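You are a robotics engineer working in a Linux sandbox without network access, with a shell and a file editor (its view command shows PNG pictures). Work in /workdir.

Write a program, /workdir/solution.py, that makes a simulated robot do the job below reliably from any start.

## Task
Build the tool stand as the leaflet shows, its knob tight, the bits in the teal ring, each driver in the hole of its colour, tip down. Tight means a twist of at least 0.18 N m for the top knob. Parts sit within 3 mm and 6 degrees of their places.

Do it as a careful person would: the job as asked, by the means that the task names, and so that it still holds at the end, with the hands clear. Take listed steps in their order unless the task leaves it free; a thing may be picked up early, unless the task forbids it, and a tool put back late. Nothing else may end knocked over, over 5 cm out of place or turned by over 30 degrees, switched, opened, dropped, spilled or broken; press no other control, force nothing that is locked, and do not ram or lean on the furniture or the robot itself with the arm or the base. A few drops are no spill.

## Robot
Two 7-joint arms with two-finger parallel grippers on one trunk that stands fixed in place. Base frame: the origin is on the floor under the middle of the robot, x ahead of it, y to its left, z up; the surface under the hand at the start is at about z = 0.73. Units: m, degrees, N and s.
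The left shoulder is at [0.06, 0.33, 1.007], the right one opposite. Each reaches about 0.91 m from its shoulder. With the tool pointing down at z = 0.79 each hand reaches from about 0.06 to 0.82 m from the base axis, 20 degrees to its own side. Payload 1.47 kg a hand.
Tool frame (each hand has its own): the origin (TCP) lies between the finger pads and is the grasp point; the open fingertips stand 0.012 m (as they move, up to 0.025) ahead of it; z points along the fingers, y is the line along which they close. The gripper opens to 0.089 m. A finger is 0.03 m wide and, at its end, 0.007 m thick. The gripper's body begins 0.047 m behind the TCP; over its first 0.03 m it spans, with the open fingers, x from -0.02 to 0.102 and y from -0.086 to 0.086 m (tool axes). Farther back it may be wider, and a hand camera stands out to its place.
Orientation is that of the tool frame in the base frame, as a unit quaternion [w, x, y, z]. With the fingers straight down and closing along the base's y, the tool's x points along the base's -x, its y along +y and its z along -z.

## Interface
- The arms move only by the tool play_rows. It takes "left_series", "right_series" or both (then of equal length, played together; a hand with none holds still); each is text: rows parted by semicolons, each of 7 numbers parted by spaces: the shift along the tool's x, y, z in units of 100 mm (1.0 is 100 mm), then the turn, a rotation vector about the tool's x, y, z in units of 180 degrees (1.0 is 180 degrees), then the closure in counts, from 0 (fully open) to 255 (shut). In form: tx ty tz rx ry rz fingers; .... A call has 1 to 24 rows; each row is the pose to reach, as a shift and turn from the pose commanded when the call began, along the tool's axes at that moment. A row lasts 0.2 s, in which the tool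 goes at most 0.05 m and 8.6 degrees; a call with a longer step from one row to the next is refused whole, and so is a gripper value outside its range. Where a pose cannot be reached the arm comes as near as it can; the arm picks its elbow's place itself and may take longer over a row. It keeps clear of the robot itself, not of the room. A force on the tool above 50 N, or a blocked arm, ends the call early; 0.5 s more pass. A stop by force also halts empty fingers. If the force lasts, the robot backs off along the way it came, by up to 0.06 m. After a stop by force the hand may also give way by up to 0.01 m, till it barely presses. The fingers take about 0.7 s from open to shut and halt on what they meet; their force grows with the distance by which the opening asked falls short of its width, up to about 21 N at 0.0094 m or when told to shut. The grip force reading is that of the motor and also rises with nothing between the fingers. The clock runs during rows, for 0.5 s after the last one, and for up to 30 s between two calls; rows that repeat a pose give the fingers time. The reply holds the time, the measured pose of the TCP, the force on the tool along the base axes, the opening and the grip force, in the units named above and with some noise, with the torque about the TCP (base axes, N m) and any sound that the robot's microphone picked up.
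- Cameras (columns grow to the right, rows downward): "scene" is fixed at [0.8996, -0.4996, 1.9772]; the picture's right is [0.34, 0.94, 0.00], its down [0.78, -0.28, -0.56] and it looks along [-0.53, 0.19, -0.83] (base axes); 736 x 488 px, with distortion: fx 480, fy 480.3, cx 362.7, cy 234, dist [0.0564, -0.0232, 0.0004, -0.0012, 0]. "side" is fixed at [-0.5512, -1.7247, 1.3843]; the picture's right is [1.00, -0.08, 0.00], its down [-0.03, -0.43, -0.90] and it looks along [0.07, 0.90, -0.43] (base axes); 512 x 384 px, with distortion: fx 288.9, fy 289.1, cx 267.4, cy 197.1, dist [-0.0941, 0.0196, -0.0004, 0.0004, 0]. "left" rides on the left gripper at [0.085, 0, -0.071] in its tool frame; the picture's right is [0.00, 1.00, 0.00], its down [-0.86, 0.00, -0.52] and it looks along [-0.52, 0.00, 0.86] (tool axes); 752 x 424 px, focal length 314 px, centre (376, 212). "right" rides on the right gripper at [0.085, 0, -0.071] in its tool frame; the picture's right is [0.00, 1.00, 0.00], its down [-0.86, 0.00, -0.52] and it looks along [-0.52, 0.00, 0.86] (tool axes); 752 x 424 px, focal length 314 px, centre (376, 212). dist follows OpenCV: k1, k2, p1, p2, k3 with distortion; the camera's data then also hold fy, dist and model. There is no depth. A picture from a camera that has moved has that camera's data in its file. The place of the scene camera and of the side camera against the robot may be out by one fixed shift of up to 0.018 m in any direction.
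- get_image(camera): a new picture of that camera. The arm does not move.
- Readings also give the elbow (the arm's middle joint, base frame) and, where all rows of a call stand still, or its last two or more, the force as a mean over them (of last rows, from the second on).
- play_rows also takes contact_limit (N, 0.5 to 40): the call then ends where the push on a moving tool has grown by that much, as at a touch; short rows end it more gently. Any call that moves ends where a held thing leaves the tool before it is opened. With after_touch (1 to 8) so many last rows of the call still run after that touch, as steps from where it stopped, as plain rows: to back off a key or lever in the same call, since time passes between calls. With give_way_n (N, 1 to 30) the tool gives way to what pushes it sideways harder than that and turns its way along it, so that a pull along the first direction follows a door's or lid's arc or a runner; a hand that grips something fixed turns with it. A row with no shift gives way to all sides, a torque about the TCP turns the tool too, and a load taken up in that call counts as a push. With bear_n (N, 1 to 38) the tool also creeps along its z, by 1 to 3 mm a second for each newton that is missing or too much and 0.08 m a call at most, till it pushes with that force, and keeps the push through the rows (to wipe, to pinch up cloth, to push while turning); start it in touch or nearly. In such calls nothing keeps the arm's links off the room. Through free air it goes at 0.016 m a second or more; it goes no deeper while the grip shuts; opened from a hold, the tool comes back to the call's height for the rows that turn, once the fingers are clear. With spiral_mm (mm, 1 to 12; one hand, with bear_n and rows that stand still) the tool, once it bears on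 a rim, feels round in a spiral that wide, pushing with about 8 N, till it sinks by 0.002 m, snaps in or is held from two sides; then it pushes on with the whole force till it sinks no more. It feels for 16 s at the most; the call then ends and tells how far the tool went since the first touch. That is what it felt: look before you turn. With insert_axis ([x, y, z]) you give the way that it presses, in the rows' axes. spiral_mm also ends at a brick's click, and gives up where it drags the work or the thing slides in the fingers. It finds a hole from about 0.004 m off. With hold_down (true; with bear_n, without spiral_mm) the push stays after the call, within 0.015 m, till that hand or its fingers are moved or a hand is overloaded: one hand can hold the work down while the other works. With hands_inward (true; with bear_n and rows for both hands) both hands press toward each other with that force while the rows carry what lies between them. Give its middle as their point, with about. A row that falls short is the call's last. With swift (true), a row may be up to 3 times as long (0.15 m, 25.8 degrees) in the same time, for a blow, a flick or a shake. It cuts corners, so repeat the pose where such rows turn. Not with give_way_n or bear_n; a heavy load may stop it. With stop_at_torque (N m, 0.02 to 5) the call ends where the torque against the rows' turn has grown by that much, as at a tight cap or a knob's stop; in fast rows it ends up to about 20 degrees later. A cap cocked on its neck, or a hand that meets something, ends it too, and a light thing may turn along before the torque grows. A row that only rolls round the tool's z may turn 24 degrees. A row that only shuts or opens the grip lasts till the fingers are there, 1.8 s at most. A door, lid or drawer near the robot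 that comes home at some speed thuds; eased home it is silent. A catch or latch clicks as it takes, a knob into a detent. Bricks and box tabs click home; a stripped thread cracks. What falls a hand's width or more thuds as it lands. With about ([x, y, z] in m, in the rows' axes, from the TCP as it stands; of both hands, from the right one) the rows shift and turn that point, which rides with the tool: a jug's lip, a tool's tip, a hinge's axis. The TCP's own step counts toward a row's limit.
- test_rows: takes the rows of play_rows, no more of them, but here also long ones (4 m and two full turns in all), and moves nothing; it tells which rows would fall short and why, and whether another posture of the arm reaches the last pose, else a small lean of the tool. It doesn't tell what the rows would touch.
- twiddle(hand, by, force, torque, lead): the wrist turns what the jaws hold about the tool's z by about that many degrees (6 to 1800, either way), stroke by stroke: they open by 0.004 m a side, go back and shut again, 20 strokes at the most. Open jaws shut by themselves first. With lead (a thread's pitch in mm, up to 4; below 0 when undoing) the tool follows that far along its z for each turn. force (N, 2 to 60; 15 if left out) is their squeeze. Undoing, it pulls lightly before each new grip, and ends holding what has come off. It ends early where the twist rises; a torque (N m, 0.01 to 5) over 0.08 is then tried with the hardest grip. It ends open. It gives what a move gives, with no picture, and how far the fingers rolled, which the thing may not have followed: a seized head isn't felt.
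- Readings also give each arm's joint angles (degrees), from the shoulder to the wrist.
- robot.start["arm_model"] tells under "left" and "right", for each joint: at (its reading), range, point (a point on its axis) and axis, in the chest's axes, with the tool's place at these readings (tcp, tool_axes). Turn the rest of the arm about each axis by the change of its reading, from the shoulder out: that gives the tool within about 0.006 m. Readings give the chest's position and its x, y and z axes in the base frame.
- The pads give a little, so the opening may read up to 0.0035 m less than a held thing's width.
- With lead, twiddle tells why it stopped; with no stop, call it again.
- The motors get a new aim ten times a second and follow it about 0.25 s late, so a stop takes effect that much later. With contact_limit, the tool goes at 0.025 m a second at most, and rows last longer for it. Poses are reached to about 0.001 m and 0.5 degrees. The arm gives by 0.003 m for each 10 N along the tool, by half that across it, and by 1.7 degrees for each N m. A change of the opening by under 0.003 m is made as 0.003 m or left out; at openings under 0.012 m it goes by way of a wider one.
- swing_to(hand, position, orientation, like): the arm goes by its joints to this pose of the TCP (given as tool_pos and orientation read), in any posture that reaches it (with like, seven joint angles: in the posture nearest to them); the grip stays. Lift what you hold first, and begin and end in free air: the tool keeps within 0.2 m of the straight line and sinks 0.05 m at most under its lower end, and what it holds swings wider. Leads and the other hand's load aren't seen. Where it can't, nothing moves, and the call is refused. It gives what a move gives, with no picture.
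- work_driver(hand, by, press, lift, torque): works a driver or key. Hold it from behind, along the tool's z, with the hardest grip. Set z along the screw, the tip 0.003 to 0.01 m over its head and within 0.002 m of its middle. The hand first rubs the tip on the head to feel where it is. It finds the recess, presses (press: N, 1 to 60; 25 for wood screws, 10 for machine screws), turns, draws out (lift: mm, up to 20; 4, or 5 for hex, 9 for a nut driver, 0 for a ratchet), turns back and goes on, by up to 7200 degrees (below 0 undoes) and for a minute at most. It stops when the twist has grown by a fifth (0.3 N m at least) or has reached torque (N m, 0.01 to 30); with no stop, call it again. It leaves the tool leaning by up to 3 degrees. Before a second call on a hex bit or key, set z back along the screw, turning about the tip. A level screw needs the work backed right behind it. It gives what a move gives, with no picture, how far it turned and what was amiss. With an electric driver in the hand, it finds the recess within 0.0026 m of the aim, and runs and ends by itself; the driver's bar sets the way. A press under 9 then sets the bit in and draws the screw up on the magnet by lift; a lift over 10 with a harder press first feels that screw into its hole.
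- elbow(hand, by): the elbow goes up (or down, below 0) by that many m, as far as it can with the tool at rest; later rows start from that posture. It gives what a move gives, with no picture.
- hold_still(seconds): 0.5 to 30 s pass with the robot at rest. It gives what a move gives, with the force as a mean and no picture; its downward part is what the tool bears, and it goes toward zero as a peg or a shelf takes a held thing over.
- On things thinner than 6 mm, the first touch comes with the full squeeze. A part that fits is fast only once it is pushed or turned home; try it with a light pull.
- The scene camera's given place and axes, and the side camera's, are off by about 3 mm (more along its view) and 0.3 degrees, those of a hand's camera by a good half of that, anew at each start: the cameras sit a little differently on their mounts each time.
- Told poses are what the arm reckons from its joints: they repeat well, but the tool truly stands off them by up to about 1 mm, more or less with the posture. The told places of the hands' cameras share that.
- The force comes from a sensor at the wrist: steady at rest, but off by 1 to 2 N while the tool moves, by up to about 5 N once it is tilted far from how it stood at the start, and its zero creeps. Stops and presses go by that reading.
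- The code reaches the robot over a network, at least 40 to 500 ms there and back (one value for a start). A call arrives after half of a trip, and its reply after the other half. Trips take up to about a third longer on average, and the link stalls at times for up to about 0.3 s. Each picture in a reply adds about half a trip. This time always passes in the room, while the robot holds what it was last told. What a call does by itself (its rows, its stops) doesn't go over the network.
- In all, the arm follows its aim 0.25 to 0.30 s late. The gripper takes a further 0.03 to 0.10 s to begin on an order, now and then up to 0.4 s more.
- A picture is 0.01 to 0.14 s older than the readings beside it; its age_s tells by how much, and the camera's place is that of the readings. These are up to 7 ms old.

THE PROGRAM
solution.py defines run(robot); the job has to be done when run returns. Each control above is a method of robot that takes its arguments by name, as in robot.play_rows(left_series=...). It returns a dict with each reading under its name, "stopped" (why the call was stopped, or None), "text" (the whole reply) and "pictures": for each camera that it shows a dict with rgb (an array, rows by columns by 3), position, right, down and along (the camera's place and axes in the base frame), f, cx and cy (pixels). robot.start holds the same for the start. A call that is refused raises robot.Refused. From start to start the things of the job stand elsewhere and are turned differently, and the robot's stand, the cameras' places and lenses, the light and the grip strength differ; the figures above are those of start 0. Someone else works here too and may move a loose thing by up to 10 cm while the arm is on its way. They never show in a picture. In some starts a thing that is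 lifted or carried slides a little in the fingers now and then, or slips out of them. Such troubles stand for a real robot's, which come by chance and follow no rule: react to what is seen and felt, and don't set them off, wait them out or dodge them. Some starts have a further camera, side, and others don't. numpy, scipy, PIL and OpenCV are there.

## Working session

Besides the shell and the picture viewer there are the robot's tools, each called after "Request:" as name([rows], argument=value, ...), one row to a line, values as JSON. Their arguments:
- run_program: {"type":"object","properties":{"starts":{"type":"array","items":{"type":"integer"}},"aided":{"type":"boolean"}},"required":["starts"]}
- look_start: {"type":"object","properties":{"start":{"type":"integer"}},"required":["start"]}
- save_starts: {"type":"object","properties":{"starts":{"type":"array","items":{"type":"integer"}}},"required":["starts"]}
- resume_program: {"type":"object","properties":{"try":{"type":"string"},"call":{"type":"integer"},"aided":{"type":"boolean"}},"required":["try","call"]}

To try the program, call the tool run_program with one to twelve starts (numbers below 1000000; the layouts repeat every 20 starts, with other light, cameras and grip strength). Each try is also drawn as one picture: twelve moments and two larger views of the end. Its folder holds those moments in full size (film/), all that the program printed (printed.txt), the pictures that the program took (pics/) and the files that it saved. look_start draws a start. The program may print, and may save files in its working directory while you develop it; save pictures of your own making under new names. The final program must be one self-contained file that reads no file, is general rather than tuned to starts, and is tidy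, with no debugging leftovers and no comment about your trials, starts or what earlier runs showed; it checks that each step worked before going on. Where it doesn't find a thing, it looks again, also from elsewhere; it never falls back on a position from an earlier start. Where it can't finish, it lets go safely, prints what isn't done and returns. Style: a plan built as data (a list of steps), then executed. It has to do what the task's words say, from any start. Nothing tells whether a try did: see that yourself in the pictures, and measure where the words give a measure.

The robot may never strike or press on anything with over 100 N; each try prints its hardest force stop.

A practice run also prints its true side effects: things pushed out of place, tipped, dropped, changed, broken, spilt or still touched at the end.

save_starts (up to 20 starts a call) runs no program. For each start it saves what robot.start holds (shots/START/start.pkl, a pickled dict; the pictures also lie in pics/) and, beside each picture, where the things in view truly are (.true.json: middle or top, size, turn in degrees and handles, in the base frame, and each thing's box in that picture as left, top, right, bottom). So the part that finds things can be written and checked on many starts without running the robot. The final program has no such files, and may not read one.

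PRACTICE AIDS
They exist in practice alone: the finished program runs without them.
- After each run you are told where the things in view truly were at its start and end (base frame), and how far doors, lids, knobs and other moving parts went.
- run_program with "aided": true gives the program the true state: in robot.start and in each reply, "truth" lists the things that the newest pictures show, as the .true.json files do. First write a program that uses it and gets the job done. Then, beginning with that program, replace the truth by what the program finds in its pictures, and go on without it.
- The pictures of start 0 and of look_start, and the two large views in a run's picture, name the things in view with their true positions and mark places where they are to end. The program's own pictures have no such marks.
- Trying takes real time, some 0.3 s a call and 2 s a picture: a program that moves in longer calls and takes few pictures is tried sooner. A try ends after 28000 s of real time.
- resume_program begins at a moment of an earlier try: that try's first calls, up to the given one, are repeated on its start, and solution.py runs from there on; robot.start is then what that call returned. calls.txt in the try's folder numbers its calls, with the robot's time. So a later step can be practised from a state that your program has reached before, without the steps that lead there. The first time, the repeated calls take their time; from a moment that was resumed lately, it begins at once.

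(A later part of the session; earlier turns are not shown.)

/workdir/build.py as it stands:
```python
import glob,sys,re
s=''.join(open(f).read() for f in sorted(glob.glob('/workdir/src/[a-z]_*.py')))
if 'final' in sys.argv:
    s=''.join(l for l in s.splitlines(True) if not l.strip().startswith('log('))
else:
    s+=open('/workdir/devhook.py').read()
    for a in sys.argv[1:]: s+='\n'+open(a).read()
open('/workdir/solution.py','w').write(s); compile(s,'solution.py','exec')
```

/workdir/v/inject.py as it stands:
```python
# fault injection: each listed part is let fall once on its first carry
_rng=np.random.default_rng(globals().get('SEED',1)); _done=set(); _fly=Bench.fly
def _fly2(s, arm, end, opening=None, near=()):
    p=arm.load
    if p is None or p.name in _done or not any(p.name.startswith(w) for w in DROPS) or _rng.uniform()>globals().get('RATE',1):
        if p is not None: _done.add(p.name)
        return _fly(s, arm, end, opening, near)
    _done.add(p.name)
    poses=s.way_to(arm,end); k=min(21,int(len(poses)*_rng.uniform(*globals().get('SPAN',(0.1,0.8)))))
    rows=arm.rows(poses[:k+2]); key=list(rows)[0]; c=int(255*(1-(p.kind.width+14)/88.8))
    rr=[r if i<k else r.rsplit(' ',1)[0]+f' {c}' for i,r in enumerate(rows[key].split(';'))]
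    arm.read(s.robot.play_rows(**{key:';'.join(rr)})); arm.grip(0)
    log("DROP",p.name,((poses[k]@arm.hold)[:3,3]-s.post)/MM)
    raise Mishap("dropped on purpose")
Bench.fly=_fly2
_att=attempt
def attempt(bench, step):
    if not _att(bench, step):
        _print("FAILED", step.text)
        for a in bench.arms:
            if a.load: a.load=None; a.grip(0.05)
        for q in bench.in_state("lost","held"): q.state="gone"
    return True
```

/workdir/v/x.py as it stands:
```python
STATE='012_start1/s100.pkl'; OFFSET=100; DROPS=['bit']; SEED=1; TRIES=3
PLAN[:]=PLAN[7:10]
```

```bash
cd /workdir && ls -la && wc -l src/*.py devhook.py build.py v/x.py v/inject.py
```

```text
total 216
drwxr-xr-x  8 agent agent  4096 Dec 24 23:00 .
drwxr-xr-x 22 root  root   4096 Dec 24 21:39 ..
-rw-r--r--  1 agent agent   256 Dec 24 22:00 ML3.npy
-rw-r--r--  1 agent agent   377 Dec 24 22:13 build.py
-rw-r--r--  1 agent agent  4172 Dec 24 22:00 cal1.py
-rw-r--r--  1 agent agent  2010 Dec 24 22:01 cal2.py
-rw-r--r--  1 agent agent  1322 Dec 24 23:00 dev.py
-rw-r--r--  1 agent agent  4689 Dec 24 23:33 devhook.py
-rwxr-xr-x  1 agent agent   243 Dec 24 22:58 lg.sh
-rw-r--r--  1 agent agent  1818 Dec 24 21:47 lib0.py
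-rw-r--r--  1 agent agent   627 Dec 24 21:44 mont.py
-rw-r--r--  1 agent agent  1978 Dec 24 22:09 o1
-rw-r--r--  1 agent agent  2034 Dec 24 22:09 o2
drwxr-xr-x  2 agent agent  4096 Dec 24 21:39 pics
drwxr-xr-x 18 agent agent  4096 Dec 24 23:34 runs
drwxr-xr-x 22 agent agent  4096 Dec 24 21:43 shots
-rw-r--r--  1 agent agent 95850 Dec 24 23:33 solution.py
drwxr-xr-x  2 agent agent  4096 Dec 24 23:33 src
drwxr-xr-x  3 agent agent  4096 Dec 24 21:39 start0
-rw-r--r--  1 agent agent   434 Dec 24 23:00 t1.py
-rw-r--r--  1 agent agent  2363 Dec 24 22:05 t_cal.py
-rw-r--r--  1 agent agent   779 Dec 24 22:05 t_cal2.py
-rw-r--r--  1 agent agent  1861 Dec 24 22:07 t_det.py
-rw-r--r--  1 agent agent  1986 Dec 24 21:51 tools.py
drwxr-xr-x  3 agent agent  4096 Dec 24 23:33 v
-rw-r--r--  1 agent agent   900 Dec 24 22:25 x1.py
-rw-r--r--  1 agent agent  2281 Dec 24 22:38 x2.py
-rw-r--r--  1 agent agent  1594 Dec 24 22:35 x3.py
  219 src/a_geometry.py
  199 src/b_parts.py
  234 src/c_vision.py
  157 src/d_rods.py
  155 src/e_arm.py
  437 src/f_bench.py
  373 src/g_skills.py
  123 src/h_plan.py
   82 devhook.py
    8 build.py
    2 v/x.py
   23 v/inject.py
 2012 total
```

```bash
cd /workdir && cat src/a_geometry.py src/b_parts.py
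```

```text
import itertools
from dataclasses import dataclass, field
from functools import cached_property

import cv2
import numpy as np
from scipy.optimize import linear_sum_assignment
from scipy.spatial.transform import Rotation

MM = 0.001
X, Y, Z = np.eye(3)
TABLE = 0.73


# ---------------------------------------------------------------- frames

def shift(x=0.0, y=0.0, z=0.0):
    frame = np.eye(4)
    frame[:3, 3] = x, y, z
    return frame


def turn(axis, degrees):
    frame = np.eye(4)
    frame[:3, :3] = Rotation.from_rotvec(np.asarray(axis, float) * degrees, degrees=True).as_matrix()
    return frame


def inverse(frame):
    return np.linalg.inv(frame)


def carry(frame, points):
    return np.asarray(points, float) @ frame[:3, :3].T + frame[:3, 3]


def nudged(frame, step):
    """The frame after a shift and a rotation vector (radians), both along its own axes."""
    change = shift(*step[:3])
    change[:3, :3] = Rotation.from_rotvec(step[3:]).as_matrix()
    return frame @ change


def step_between(a, b):
    """The nudge that takes frame a to frame b."""
    change = inverse(a) @ b
    return np.r_[change[:3, 3], Rotation.from_matrix(change[:3, :3]).as_rotvec()]


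def yaw_of(frame):
    return np.degrees(np.arctan2(frame[1, 0] - frame[0, 1], frame[0, 0] + frame[1, 1]))


def lean_of(frame):
    return np.degrees(np.arccos(np.clip(frame[2, 2], -1, 1)))


def wrapped(degrees, period=360):
    return (degrees + period / 2) % period - period / 2


def raised(pose, by):
    return shift(z=by) @ pose


def polar(radius, degrees):
    return radius * np.stack([np.cos(np.radians(degrees)), np.sin(np.radians(degrees))], -1)


def grid(middle, xs, ys, spacing):
    """Places on the table, within these ranges round a middle."""
    x, y = np.meshgrid(np.arange(*xs, spacing) + middle[0], np.arange(*ys, spacing) + middle[1])
    return np.c_[x.ravel(), y.ravel(), np.full(x.size, TABLE)]


def unit(vectors):
    return vectors / (np.linalg.norm(vectors, axis=-1, keepdims=True) + 1e-12)


# ---------------------------------------------------------------- shapes

class Shape:
    """Convex solids, and the edges that a camera sees of them. Lengths are given in mm.

    An edge's sign is +1 where it is known to be darker on the inside, else 0.
    """

    def __init__(self):
        self.solids, self.corners, self.rods, self.marks = [], [], [], []
        self.edges, self.spots = np.zeros((0, 8)), np.zeros((0, 3))
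        self.turning = False

    def _add(self, points, tangents, sign):
        rows = np.c_[points * MM, unit(tangents), np.tile([sign, self.turning], (len(points), 1))]
        self.edges = np.r_[self.edges, rows]
        return self

    def begin_turning(self):
        """The edges added from here on tell how a round thing is turned."""
        self.turning = True
        return self

    def patch(self, radius, z, at=(0, 0)):
        """Spots that have the thing's own colour."""
        self.spots = np.r_[self.spots, np.c_[polar(radius, np.arange(0, 360, 30)) + at, np.full(12, z)] * MM]
        return self

    def line(self, a, b, sign=0, spacing=2.5):
        a, b = np.array(a, float), np.array(b, float)
        count = int(np.clip(np.linalg.norm(b - a) / spacing, 3, 30))
        points = a + np.outer((np.arange(count) + 1) / (count + 1), b - a)
        return self._add(points, np.tile(b - a, (count, 1)), sign)

    def loop(self, outline, z, sign=0, spacing=2.5):
        for a, b in zip(outline, np.roll(outline, -1, 0)):
            self.line((*a, z), (*b, z), sign, spacing)
        return self

    def circle(self, radius, z, at=(0, 0), sign=0):
        count = min(12 + 12 * int(radius / 6.8), 72)
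        angles = np.arange(count) * 360 / count
        return self._add(np.c_[polar(radius, angles) + at, np.full(count, z)],
                         np.c_[polar(1, angles + 90), np.zeros(count)], sign)

    def mark(self, radius, z, at):
        """A round hole, screw or ring of paint in an otherwise plain face."""
        self.marks.append(np.array([*at, z, radius]) * MM)
        return self

    def block(self, outline, bottom, top):
        """A solid prism without edges; its outline runs anticlockwise."""
        outline = np.array(outline, float)
        sides = unit(np.roll(outline, -1, 0) - outline)
        normals = np.c_[sides[:, 1], -sides[:, 0], np.zeros(len(sides))]
        offsets = np.r_[np.sum(normals[:, :2] * outline, 1), top, -bottom] * MM
        self.solids.append((np.r_[normals, [Z, -Z]], offsets))
        self.corners.append(np.array([(*corner, z) for corner in outline for z in (bottom, top)]) * MM)
        return self

    def prism(self, outline, bottom, top):
        for corner in outline:
            self.line((*corner, bottom), (*corner, top))
        return self.block(outline, bottom, top).loop(outline, bottom).loop(outline, top)

    def rod(self, radius, bottom, top, at=(0, 0)):
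        """A solid cylinder with its two side contours."""
        self.rods.append(np.array([*at, radius, bottom, top]) * MM)
        return self.block(polar(radius, np.arange(0, 360, 18)) + at, bottom, top)

    def cylinder(self, radius, bottom, top, at=(0, 0)):
        return self.rod(radius, bottom, top, at).circle(radius, bottom, at).circle(radius, top, at)

    @cached_property
    def points(self):
        """Points in and on the solids, for checking that there is room for the shape."""
        points = []
        for corners in self.corners:
            bottom, top, middle = corners[0::2], corners[1::2], corners.mean(0) * (1, 1, 0)
            for share in np.linspace(0, 1, 2 + int((top - bottom)[0, 2] / 0.008)):
                layer = bottom + share * (top - bottom)
                points += [middle + (layer - middle) * (scale, scale, 1) for scale in (1, 0.7, 0.35)]
        return np.concatenate(points)

    def seen_from(self, eye):
        """All edge points for an eye at this place, as rows of point, tangent, sign and turning mark."""
        rows = [self.edges]
        for x, y, radius, bottom, top in self.rods:
            distance = np.hypot(eye[0] - x, eye[1] - y)
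            if distance < 1.5 * radius:
                continue
            toward = np.degrees(np.arctan2(eye[1] - y, eye[0] - x))
            count = int(np.clip((top - bottom) / (1.5 * MM), 1, 30))
            heights = bottom + (top - bottom) * (np.arange(count) + 0.5) / count
            for side in (-1, 1):
                spot = polar(radius, toward + side * np.degrees(np.arccos(radius / distance))) + (x, y)
                rows.append(np.c_[np.tile(spot, (count, 1)), heights, np.tile([0, 0, 1, 0, 0], (count, 1))])
        return np.concatenate(rows)

    def hides(self, eye, points, skin=0.35 * MM):
        hidden = np.zeros(len(points), bool)
        for normals, offsets in self.solids:
            height = points @ normals.T - offsets + skin
            rate = (eye - points) @ normals.T
            crossing = -height / np.where(np.abs(rate) < 1e-12, 1e-12, rate)
            enters = np.where(rate < 0, crossing, 0).max(1)
            leaves = np.where(rate >= 0, crossing, 1).min(1)
            hidden |= np.maximum(enters, 0) < np.minimum(leaves, 1)
        return hidden


def rectangle(x0, x1, y0, y1):
    return [(x0, y0), (x1, y0), (x1, y1), (x0, y1)]


@dataclass(eq=False)
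class Body:
    shape: Shape
    pose: np.ndarray = None

    def hides(self, eye, points):
        local = inverse(self.pose)
        return self.shape.hides(carry(local, eye), carry(local, points))


class Group:
    """Bodies that keep their places in a common frame; it can be fitted like one shape."""

    def __init__(self, bodies, frame):
        self.members = [Body(body.shape, inverse(frame) @ body.pose) for body in bodies]

    def seen_from(self, eye):
        rows = []
        for member in self.members:
            edges = member.shape.seen_from(carry(inverse(member.pose), eye))
            rows.append(np.c_[carry(member.pose, edges[:, :3]), edges[:, 3:6] @ member.pose[:3, :3].T, edges[:, 6:]])
        return np.concatenate(rows)

    def hides(self, eye, points):
        return np.any([member.hides(eye, points) for member in self.members], 0)


# ---------------------------------------------------------------- the hand

DOWN = turn(Y, 180)
CAMERA_MOUNT = shift(0.0851, 0, -0.0705) @ turn(Y, -31.14) @ turn(Z, 90)
PIXEL_ORIGIN = -0.5
FULL_OPENING = 0.0888


def fingertip(opening):
    """How far the fingertips stand ahead of the TCP; they swing on links 55 mm long."""
    return np.sqrt(0.055 ** 2 - (opening / 2 - 0.010) ** 2) - 0.03


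def finger_boxes(opening):
    """Pads, ribs and links as x0, x1, y0, y1, z0, z1 in mm along the tool's axes."""
    gap, tip = opening / 2 / MM, fingertip(opening) / MM
    boxes = [(-15.5, 15.5, gap, gap + 7, tip - 40, tip), (-8, 8, gap, gap + 14, tip - 40, tip - 10.5),
             (-19, 19, gap + 2, gap + 22, tip - 62, tip - 36.5), (-19, 19, gap + 2, gap + 42, tip - 92, tip - 53.5)]
    return boxes + [(x0, x1, -y1, -y0, z0, z1) for x0, x1, y0, y1, z0, z1 in boxes]


def finger_shape(opening):
    """The fingers as they block the view, a little oversize."""
    shape = Shape()
    for x0, x1, y0, y1, z0, z1 in finger_boxes(opening):
        shape.block(rectangle(x0 - 2, x1 + 2, y0 - 1, y1 + 1), z0, z1)
    return shape


def open_finger_outline():
    shape = Shape()
    for side in (-1, 1):
        inner, outer = side * 44.4, side * 51.05
        shape.line((-14.7, inner, -17), (-14.7, inner, 10), spacing=1.5)
        shape.line((-14, inner, 11.15), (14, inner, 11.15), spacing=1.5)
        shape.line((15.9, outer, 1), (15.9, outer, 11), spacing=1)
        shape.line((15.9, side * 46.4, 9.7), (15.9, outer, 9.7), spacing=1)
    return shape


def hand_boxes(opening):
    """The fingers, the gripper's body, the wrist, the camera and its bracket."""
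    return finger_boxes(opening) + [(-20, 20, -45, 45, -77, -47), (-40, 40, -45, 45, -200, -80),
                                    (62, 108, -24, 24, -95, -52), (20, 70, -12, 12, -125, -85)]


def hand_points(opening):
    """Points all over the hand, in the tool's frame."""
    points = []
    for box in hand_boxes(opening):
        spacing = 6 if box[5] > -40 else 10
        axes = [np.linspace(a, b, 1 + int(np.ceil((b - a) / spacing))) for a, b in zip(box[::2], box[1::2])]
        lattice = np.stack(np.meshgrid(*axes), -1).reshape(-1, 3)
        points.append(lattice[np.any((lattice == box[::2]) | (lattice == box[1::2]), 1)])
    return np.concatenate(points) * MM


def distance_from_hand(opening, points):
    """How near these points of the tool's frame come to the hand."""
    boxes = np.array(hand_boxes(opening))[:, None] * MM
    outside = np.maximum(np.maximum(boxes[..., ::2] - points, points - boxes[..., 1::2]), 0)
    return np.linalg.norm(outside, axis=-1).min()


# ---------------------------------------------------------------- the kit (mm)

KEYWAY = [(-6.05, -10.1), (6.05, -6.0), (6.05, 6.0), (-6.05, 10.1)]
POST = [(-5.85, -9.8), (5.85, -5.9), (5.85, 5.9), (-5.85, 9.8)]
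BASE_TOP, STUD_TOP = 17.5, 127.5
DRIVER_HOLES = polar(53, np.arange(0, 360, 45))
BIT_HOLES = polar(31, np.arange(0, 360, 60))
RACK_BITS = [(0, 25 * (k - 2.5)) for k in range(6)]
RACK_DRIVERS = [(x, 36 * (k - 1.5)) for x in (79, 115) for k in range(4)]
RACK_FLOOR = 4


def base_shape():
    shape = Shape().rod(58, 0, 14).circle(58, 0).circle(58, 14.3).circle(55, BASE_TOP).rod(55, 14, BASE_TOP)
    shape.prism(POST, BASE_TOP, 106.7).rod(3.7, 116, STUD_TOP).circle(3.1, STUD_TOP)
    return shape.block(0.75 * np.array(POST), 106.7, 116).patch(35, BASE_TOP)


def rack_shape():
    shape = Shape().prism(rectangle(61, 133, -72, 72), RACK_FLOOR, 52).prism(rectangle(-13, 13, -72, 72), 0, 11.8)
    shape.block(rectangle(-13, 133, -72, 72), 0, RACK_FLOOR)
    for y in (-72, 72):
        shape.line((13, y, RACK_FLOOR), (61, y, RACK_FLOOR))
    for place in RACK_BITS:
        shape.circle(3.3, 11.8, place).mark(3.3, 11.8, place)
    for place in RACK_DRIVERS:
        shape.mark(6, 52, place)
    for y in (-54, 54):
        shape.mark(3, RACK_FLOOR, (37, y))
    return shape.patch(18, RACK_FLOOR, (37, 0))


def disc_shape(radius, thickness, height):
    shape = Shape().rod(radius, 0, thickness - 0.5).circle(radius, 0).circle(radius, thickness)
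    return shape.cylinder(15.5, thickness, height).patch(0.65 * radius, thickness)


def well_disc_shape():
    shape = disc_shape(63.8, 8.8, 27.8).begin_turning().loop(KEYWAY, 27.8, sign=1, spacing=1.5)
    for place in DRIVER_HOLES:
        shape.circle(3.0, 8.4, place, sign=1).mark(3.2, 8.8, place)
    return shape


def colour_disc_shape():
    shape = disc_shape(63.5, 6, 21.8).begin_turning().loop(KEYWAY, 21.8, sign=1, spacing=1.5)
    for place in DRIVER_HOLES:
        shape.circle(9.8, 6, place).circle(6.4, 6, place).mark(9.8, 6, place)
    return shape


def bit_ring_shape():
    shape = disc_shape(38.7, 10, 21.8).begin_turning().loop(KEYWAY, 21.8, sign=1, spacing=1.5)
    for place in BIT_HOLES:
        shape.circle(2.35, 9.6, place, sign=1).mark(2.8, 10, place)
    return shape


def spacer_shape():
    return Shape().cylinder(15.9, 0, 29.8).circle(11.4, 29.8, sign=1).patch(13.7, 29.8)


def knob_shape():
    return Shape().cylinder(15, 0, 2.6).rod(8, 2.6, 9.6).cylinder(12.8, 9.6, 21.6).patch(7, 21.6)


def bit_shape():
    return Shape().cylinder(2.15, 0, 18).rod(1.4, 18, 25).rod(1.0, 25, 28)


def driver_shape():
    shape = Shape().rod(1.35, 3, 25).rod(2.6, 26.5, 29).rod(3.6, 30.5, 33).rod(4.4, 37, 111).cylinder(5.9, 111, 122)
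    return shape.patch(4.4, 85)


@dataclass(frozen=True)
class Grip:
    """A way to hold a part: the point of its axis at this height lies between the pads, this far off their
    middle and this deep behind their tips, and the tool is tilted against the axis by so many degrees."""
    height: float
    tilt: float = 0
    offset: float = 0
    depth: float = 0
    cost: float = 0


def from_above(reach, tilts=(0, -15), offsets=(0,)):
    """Grips in which the fingers come down over a part's top, their lowest corner to this height."""
    return [Grip(reach + (15.5 + np.sign(tilt) * offset) * abs(np.sin(np.radians(tilt))), tilt, offset,
                 cost=abs(tilt) / 10 + (offset / 9) ** 2) for tilt in tilts for offset in offsets]


def from_aside(heights, depths, leans):
    """Grips across a lying rod, square on with the pads' tips or aslant with their lower corner."""
    return [Grip(height, side * (90 + lean), -side * np.sign(lean) * (15.5 - depth), depth, abs(lean) / 10 + 4 / depth)
            for height in heights for depth in depths for lean in leans for side in (-1, 1)]


@dataclass(frozen=True, eq=False)
class Kind:
    """A kind of part. Its frame has the origin in the middle of its foot and z along its axis.

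    width is what the fingers close on. It can be put in place with any of its grips; its odd grips only pick it up.
    stout is the stretch of a rod's axis by which it is found.
    """
    shape: Shape
    colour: tuple
    height: float
    radius: float
    width: float = 0
    grips: list = ()
    odd_grips: list = ()
    keyed: bool = False
    stout: tuple = None


BASE = Kind(base_shape(), (0.1, 0.12, -0.85), STUD_TOP, 58)
RACK = Kind(rack_shape(), (0.09, 0.15, -0.7), 52, 100)
WELL_DISC = Kind(well_disc_shape(), (0.09, 0.13, -0.8), 28, 64, 32, from_above(11, [-27]), from_above(11), keyed=True)
COLOUR_DISC = Kind(colour_disc_shape(), (0.1, 0.11, 0.14), 22, 64, 32, from_above(8.5), keyed=True)
BIT_RING = Kind(bit_ring_shape(), (-0.65, 0.26, 0.0), 22, 39, 32, from_above(12), keyed=True)
SPACER = Kind(spacer_shape(), (0.1, 0.06, 0.4), 30, 16, 32, from_above(16))
KNOB = Kind(knob_shape(), (0.4, -1.0, 0.0), 22, 15, 26, from_above(6.5, [0]))
BIT = Kind(bit_shape(), None, 28, 2.3, 4.5, from_above(11, [0], (-5, 5, -9, 9, -13, 13)),
           from_aside((-8, 9, 26), (1.5, 3), [0]) + from_aside((4, 14), (1.1, 2.5), (-25, 25))
           + from_above(3, (0, -20, 20), (-13, 13)), stout=(0, 25))
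DRIVER = Kind(driver_shape(), None, 122, 5.2, 11.5, from_above(101.5, (0, -15, 15, -30)),
              from_aside((54, 66, 78, 92, 120), (3.5, 7), [0]) + from_aside((46, 60, 74, 88, 116), (2.5, 6), (-40, -20, 20, 40))
              + from_above(101.5, (30, -45, 45)), stout=(30, 111))

PALETTE = {"red": (1.3, 0.1, -1.3), "orange": (0.75, -0.8, -0.5), "yellow": (0.25, -1.3, -0.1),
           "green": (-0.85, -0.55, -0.2), "blue": (-0.42, 0.77, -0.8), "purple": (0.68, 0.9, -1.2),
           "white": (0.08, 0.07, 0.1), "black": (0.1, 0.05, -1.2)}
```

```bash
cd /workdir && cat build.py devhook.py v/x.py v/inject.py lg.sh dev.py
```

```text
import glob,sys,re
s=''.join(open(f).read() for f in sorted(glob.glob('/workdir/src/[a-z]_*.py')))
if 'final' in sys.argv:
    s=''.join(l for l in s.splitlines(True) if not l.strip().startswith('log('))
else:
    s+=open('/workdir/devhook.py').read()
    for a in sys.argv[1:]: s+='\n'+open(a).read()
open('/workdir/solution.py','w').write(s); compile(s,'solution.py','exec')


# ================= development hook
import pickle as _pk, time as _time, traceback as _tb
SC = np.array([1e3] * 3 + [57.3] * 3)
np.set_printoptions(suppress=True, precision=2, linewidth=200)
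_f = open("log.txt", "w")
def log(*a):
    if a != (None,): _print(*a, file=_f, flush=True)
_NAMES = {"teal ring": "bit ring", "knob": "top knob"}
class _Rec:
    def __init__(s, r):
        s.r, s.start, s.Refused, s.n, s.last, s.move = r, r.start, r.Refused, globals().get("OFFSET", 0), r.start, globals().get("OFFSET", 0)
    def __getattr__(s, name):
        def call(**kw):
            s.n += 1
            try: rep = getattr(s.r, name)(**kw)
            except s.Refused as e:
                log(f"   #{s.n} REFUSED {name} {str(e)[:200]}"); raise
            if name == "get_image":
                c = kw["camera"]
                p = dict(rep["pictures"][c]); p["rgb"] = cv2.imencode(".png", p["rgb"])[1]
                a = _B[0].arms[c == "right"]
                _pk.dump({"pic": p, "opening": s.last.get(c + "_opening"), "mount": a.mount, "side": c,
                          "truth": rep.get("truth"), "world": {b.name: (b.pose, b.state) for b in _B[0].parts.values()},
                          "hold": a.hold, "load": a.load and a.load.name}, open(f"p{s.n:03d}.pkl", "wb"))
                extra = ""
                if a.load is not None and rep.get("truth"):
                    T = a.pose @ a.hold; mid = carry(T, (0, 0, a.load.kind.height / 2 * MM))
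                    word = _NAMES.get(a.load.name, {"bit": "spare bit", "dri": "driver"}.get(a.load.name[:3], a.load.name))
                    ts = [t for t in rep["truth"] if word in t["name"]]
                    if ts:
                        t = min(ts, key=lambda t: np.linalg.norm(t["centre"] - mid)); d = (t["centre"] - mid) @ a.pose[:3, :3] / MM
                        extra = f"TRUE-held(tool) {d.round(1)} tilt {t['tilt']} mine {lean_of(T):.0f} dyaw {wrapped(t['yaw'] + 90 - yaw_of(T)):.0f}"
                for q in _B[0].in_state("lost", "fallen"):
                    if q.kind.stout and rep.get("truth"):
                        known = [b.middle for b in _B[0].bodies(q)]
                        for t in rep["truth"]:
                            if ("spare" if q.kind is BIT else "driver") in t["name"] and min(np.linalg.norm(k - t["centre"]) for k in known) > 0.006:
                                extra += f" TRUE {t['centre']} tilt {t['tilt']}"
                log(f"   #{s.n} pic {c}", extra)
            elif name != "test_rows":
                s.last, s.move = rep, s.n
                h = kw.get("hand") or ("left" if "left_series" in kw else "right")
                extra = [l for l in rep["text"].split("\n") if not l.startswith(("time", "left_", "right_", "chest", "stopped")) and "joints allow" not in l]
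                rows = kw.get(h + "_series", "").count(";") + 1
                stop = (rep["stopped"] or "").replace("the force on the tool changed by as much as was asked", "CONTACT").split("; the commanded")[0]
                log(f"   #{s.n} t{rep['time']:.0f} {name[:4]}{rows} {h[0]} {rep[h+'_tool_pos']} o{rep[h+'_opening']} F{rep[h+'_wrist_force']} J{[round(j) for j in rep[h+'_joint angles']]}", stop, *extra)
            else:
                if "fall short" in rep["text"]: log(f"   #{s.n} test", rep["text"][:200])
            return rep
        return call
_B = []
def dump(bench):
    d = {"arms": [({k: v for k, v in vars(a).items() if k in ("mount", "closure", "bias", "hold")}, a.load and a.load.name, None) for a in bench.arms],
         "more": {b.name: {k: v for k, v in vars(b).items() if k not in ("shape", "kind")} for b in bench.parts.values()},
         "holes": bench.hole_colours}
    _pk.dump(d, open(f"s{bench.robot.move:03d}.pkl", "wb")); log(f"   state s{bench.robot.move:03d}")
def restore(bench, f):
    d = _pk.load(open("/workdir/runs/" + f, "rb"))
    for n, v in d["more"].items():
        vars(getattr(bench, n) if n in ("base", "rack") else bench.parts[n]).update(v)
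    for a, (v, load, seen) in zip(bench.arms, d["arms"]):
        vars(a).update(v); a.load = load and bench.parts[load]
        a.read(bench.robot.start)
    bench.hole_colours = d["holes"]
_init = Bench.__init__
def _init2(s, r):
    _init(s, r); _B.append(s)
    if globals().get("STATE"): restore(s, STATE)
Bench.__init__ = _init2
_run = run
_print = print
def print(*a, **k):
    _print(*a, **k); log("PRINT", *a)
def run(robot):
    t = _time.time(); c = _time.process_time()
    try:
        _run(_Rec(robot))
    except Exception:
        log(_tb.format_exc()); _print(_tb.format_exc()[-600:])
    log("real", round(_time.time() - t), "cpu", round(_time.process_time() - c))
STATE='012_start1/s100.pkl'; OFFSET=100; DROPS=['bit']; SEED=1; TRIES=3
PLAN[:]=PLAN[7:10]
# fault injection: each listed part is let fall once on its first carry
_rng=np.random.default_rng(globals().get('SEED',1)); _done=set(); _fly=Bench.fly
def _fly2(s, arm, end, opening=None, near=()):
    p=arm.load
    if p is None or p.name in _done or not any(p.name.startswith(w) for w in DROPS) or _rng.uniform()>globals().get('RATE',1):
        if p is not None: _done.add(p.name)
        return _fly(s, arm, end, opening, near)
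    _done.add(p.name)
    poses=s.way_to(arm,end); k=min(21,int(len(poses)*_rng.uniform(*globals().get('SPAN',(0.1,0.8)))))
    rows=arm.rows(poses[:k+2]); key=list(rows)[0]; c=int(255*(1-(p.kind.width+14)/88.8))
    rr=[r if i<k else r.rsplit(' ',1)[0]+f' {c}' for i,r in enumerate(rows[key].split(';'))]
    arm.read(s.robot.play_rows(**{key:';'.join(rr)})); arm.grip(0)
    log("DROP",p.name,((poses[k]@arm.hold)[:3,3]-s.post)/MM)
    raise Mishap("dropped on purpose")
Bench.fly=_fly2
_att=attempt
def attempt(bench, step):
    if not _att(bench, step):
        _print("FAILED", step.text)
        for a in bench.arms:
            if a.load: a.load=None; a.grip(0.05)
        for q in bench.in_state("lost","held"): q.state="gone"
    return True
#!/bin/bash
# lg.sh RUN START from to : compact log
awk -v a="$2" -v b="$3" '$0~a{p=1} p{print} p&&b!=""&&$0~b{exit}' runs/$1/log.txt | sed 's/np.float64//g; s/ F\[/ F[/; s/stopped in //; s/(right hand)//; s/(left hand)//' | cut -c1-${W:-150}
import glob, cv2, numpy as np, pickle
from mont import mont
exec(''.join(open(f).read() for f in sorted(glob.glob('src/[a-z]_*.py'))))
def load(f): return pickle.load(open(f,'rb'))['pic']
def draw(pic,items,k=3,pad=15,gain=1.5,box=None):
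    im=(255*(np.clip(pic.rgb[...,::-1],0,255)/255)**(1/gain)).astype(np.uint8)
    U=[pic.trace(pic.edges_of(s,p),p)[0] for s,p in items]; U=np.concatenate(U) if U else np.zeros((0,2))
    if box is None:
        lo=np.maximum(U.min(0)-pad,0).astype(int); hi=(U.max(0)+pad).astype(int)
    else: lo,hi=np.array(box[:2]),np.array(box[2:])
    im=cv2.resize(im[lo[1]:hi[1],lo[0]:hi[0]],None,fx=k,fy=k,interpolation=cv2.INTER_CUBIC)
    for u in U: cv2.circle(im,tuple((((u-lo+0.5)*k-0.5)*16).astype(int).tolist()),14,(0,0,255),-1,cv2.LINE_AA,4)
    return im[::-1,::-1].copy()
np.set_printoptions(suppress=True, precision=2, linewidth=200)
SC=np.array([1e3]*3+[57.3]*3)
def log(*a): print(*a)
def rp(run,n,start='*'):
    d=pickle.load(open(glob.glob(f'runs/{run:03d}_start{start}/p{n:03d}.pkl')[0],'rb'))
    pic=Picture(dict(d['pic'],rgb=cv2.imdecode(d['pic']['rgb'],1)),d['mount'],d['opening'])
    b=d['world']['base'][0]
    pic.balance((0.5,0) if b is None else b[:3,3])
    return pic,d
def full(pic,items=(),k=1,gain=1.3): return draw(pic,items,k=k,gain=gain,box=(0,0,752,424))
```

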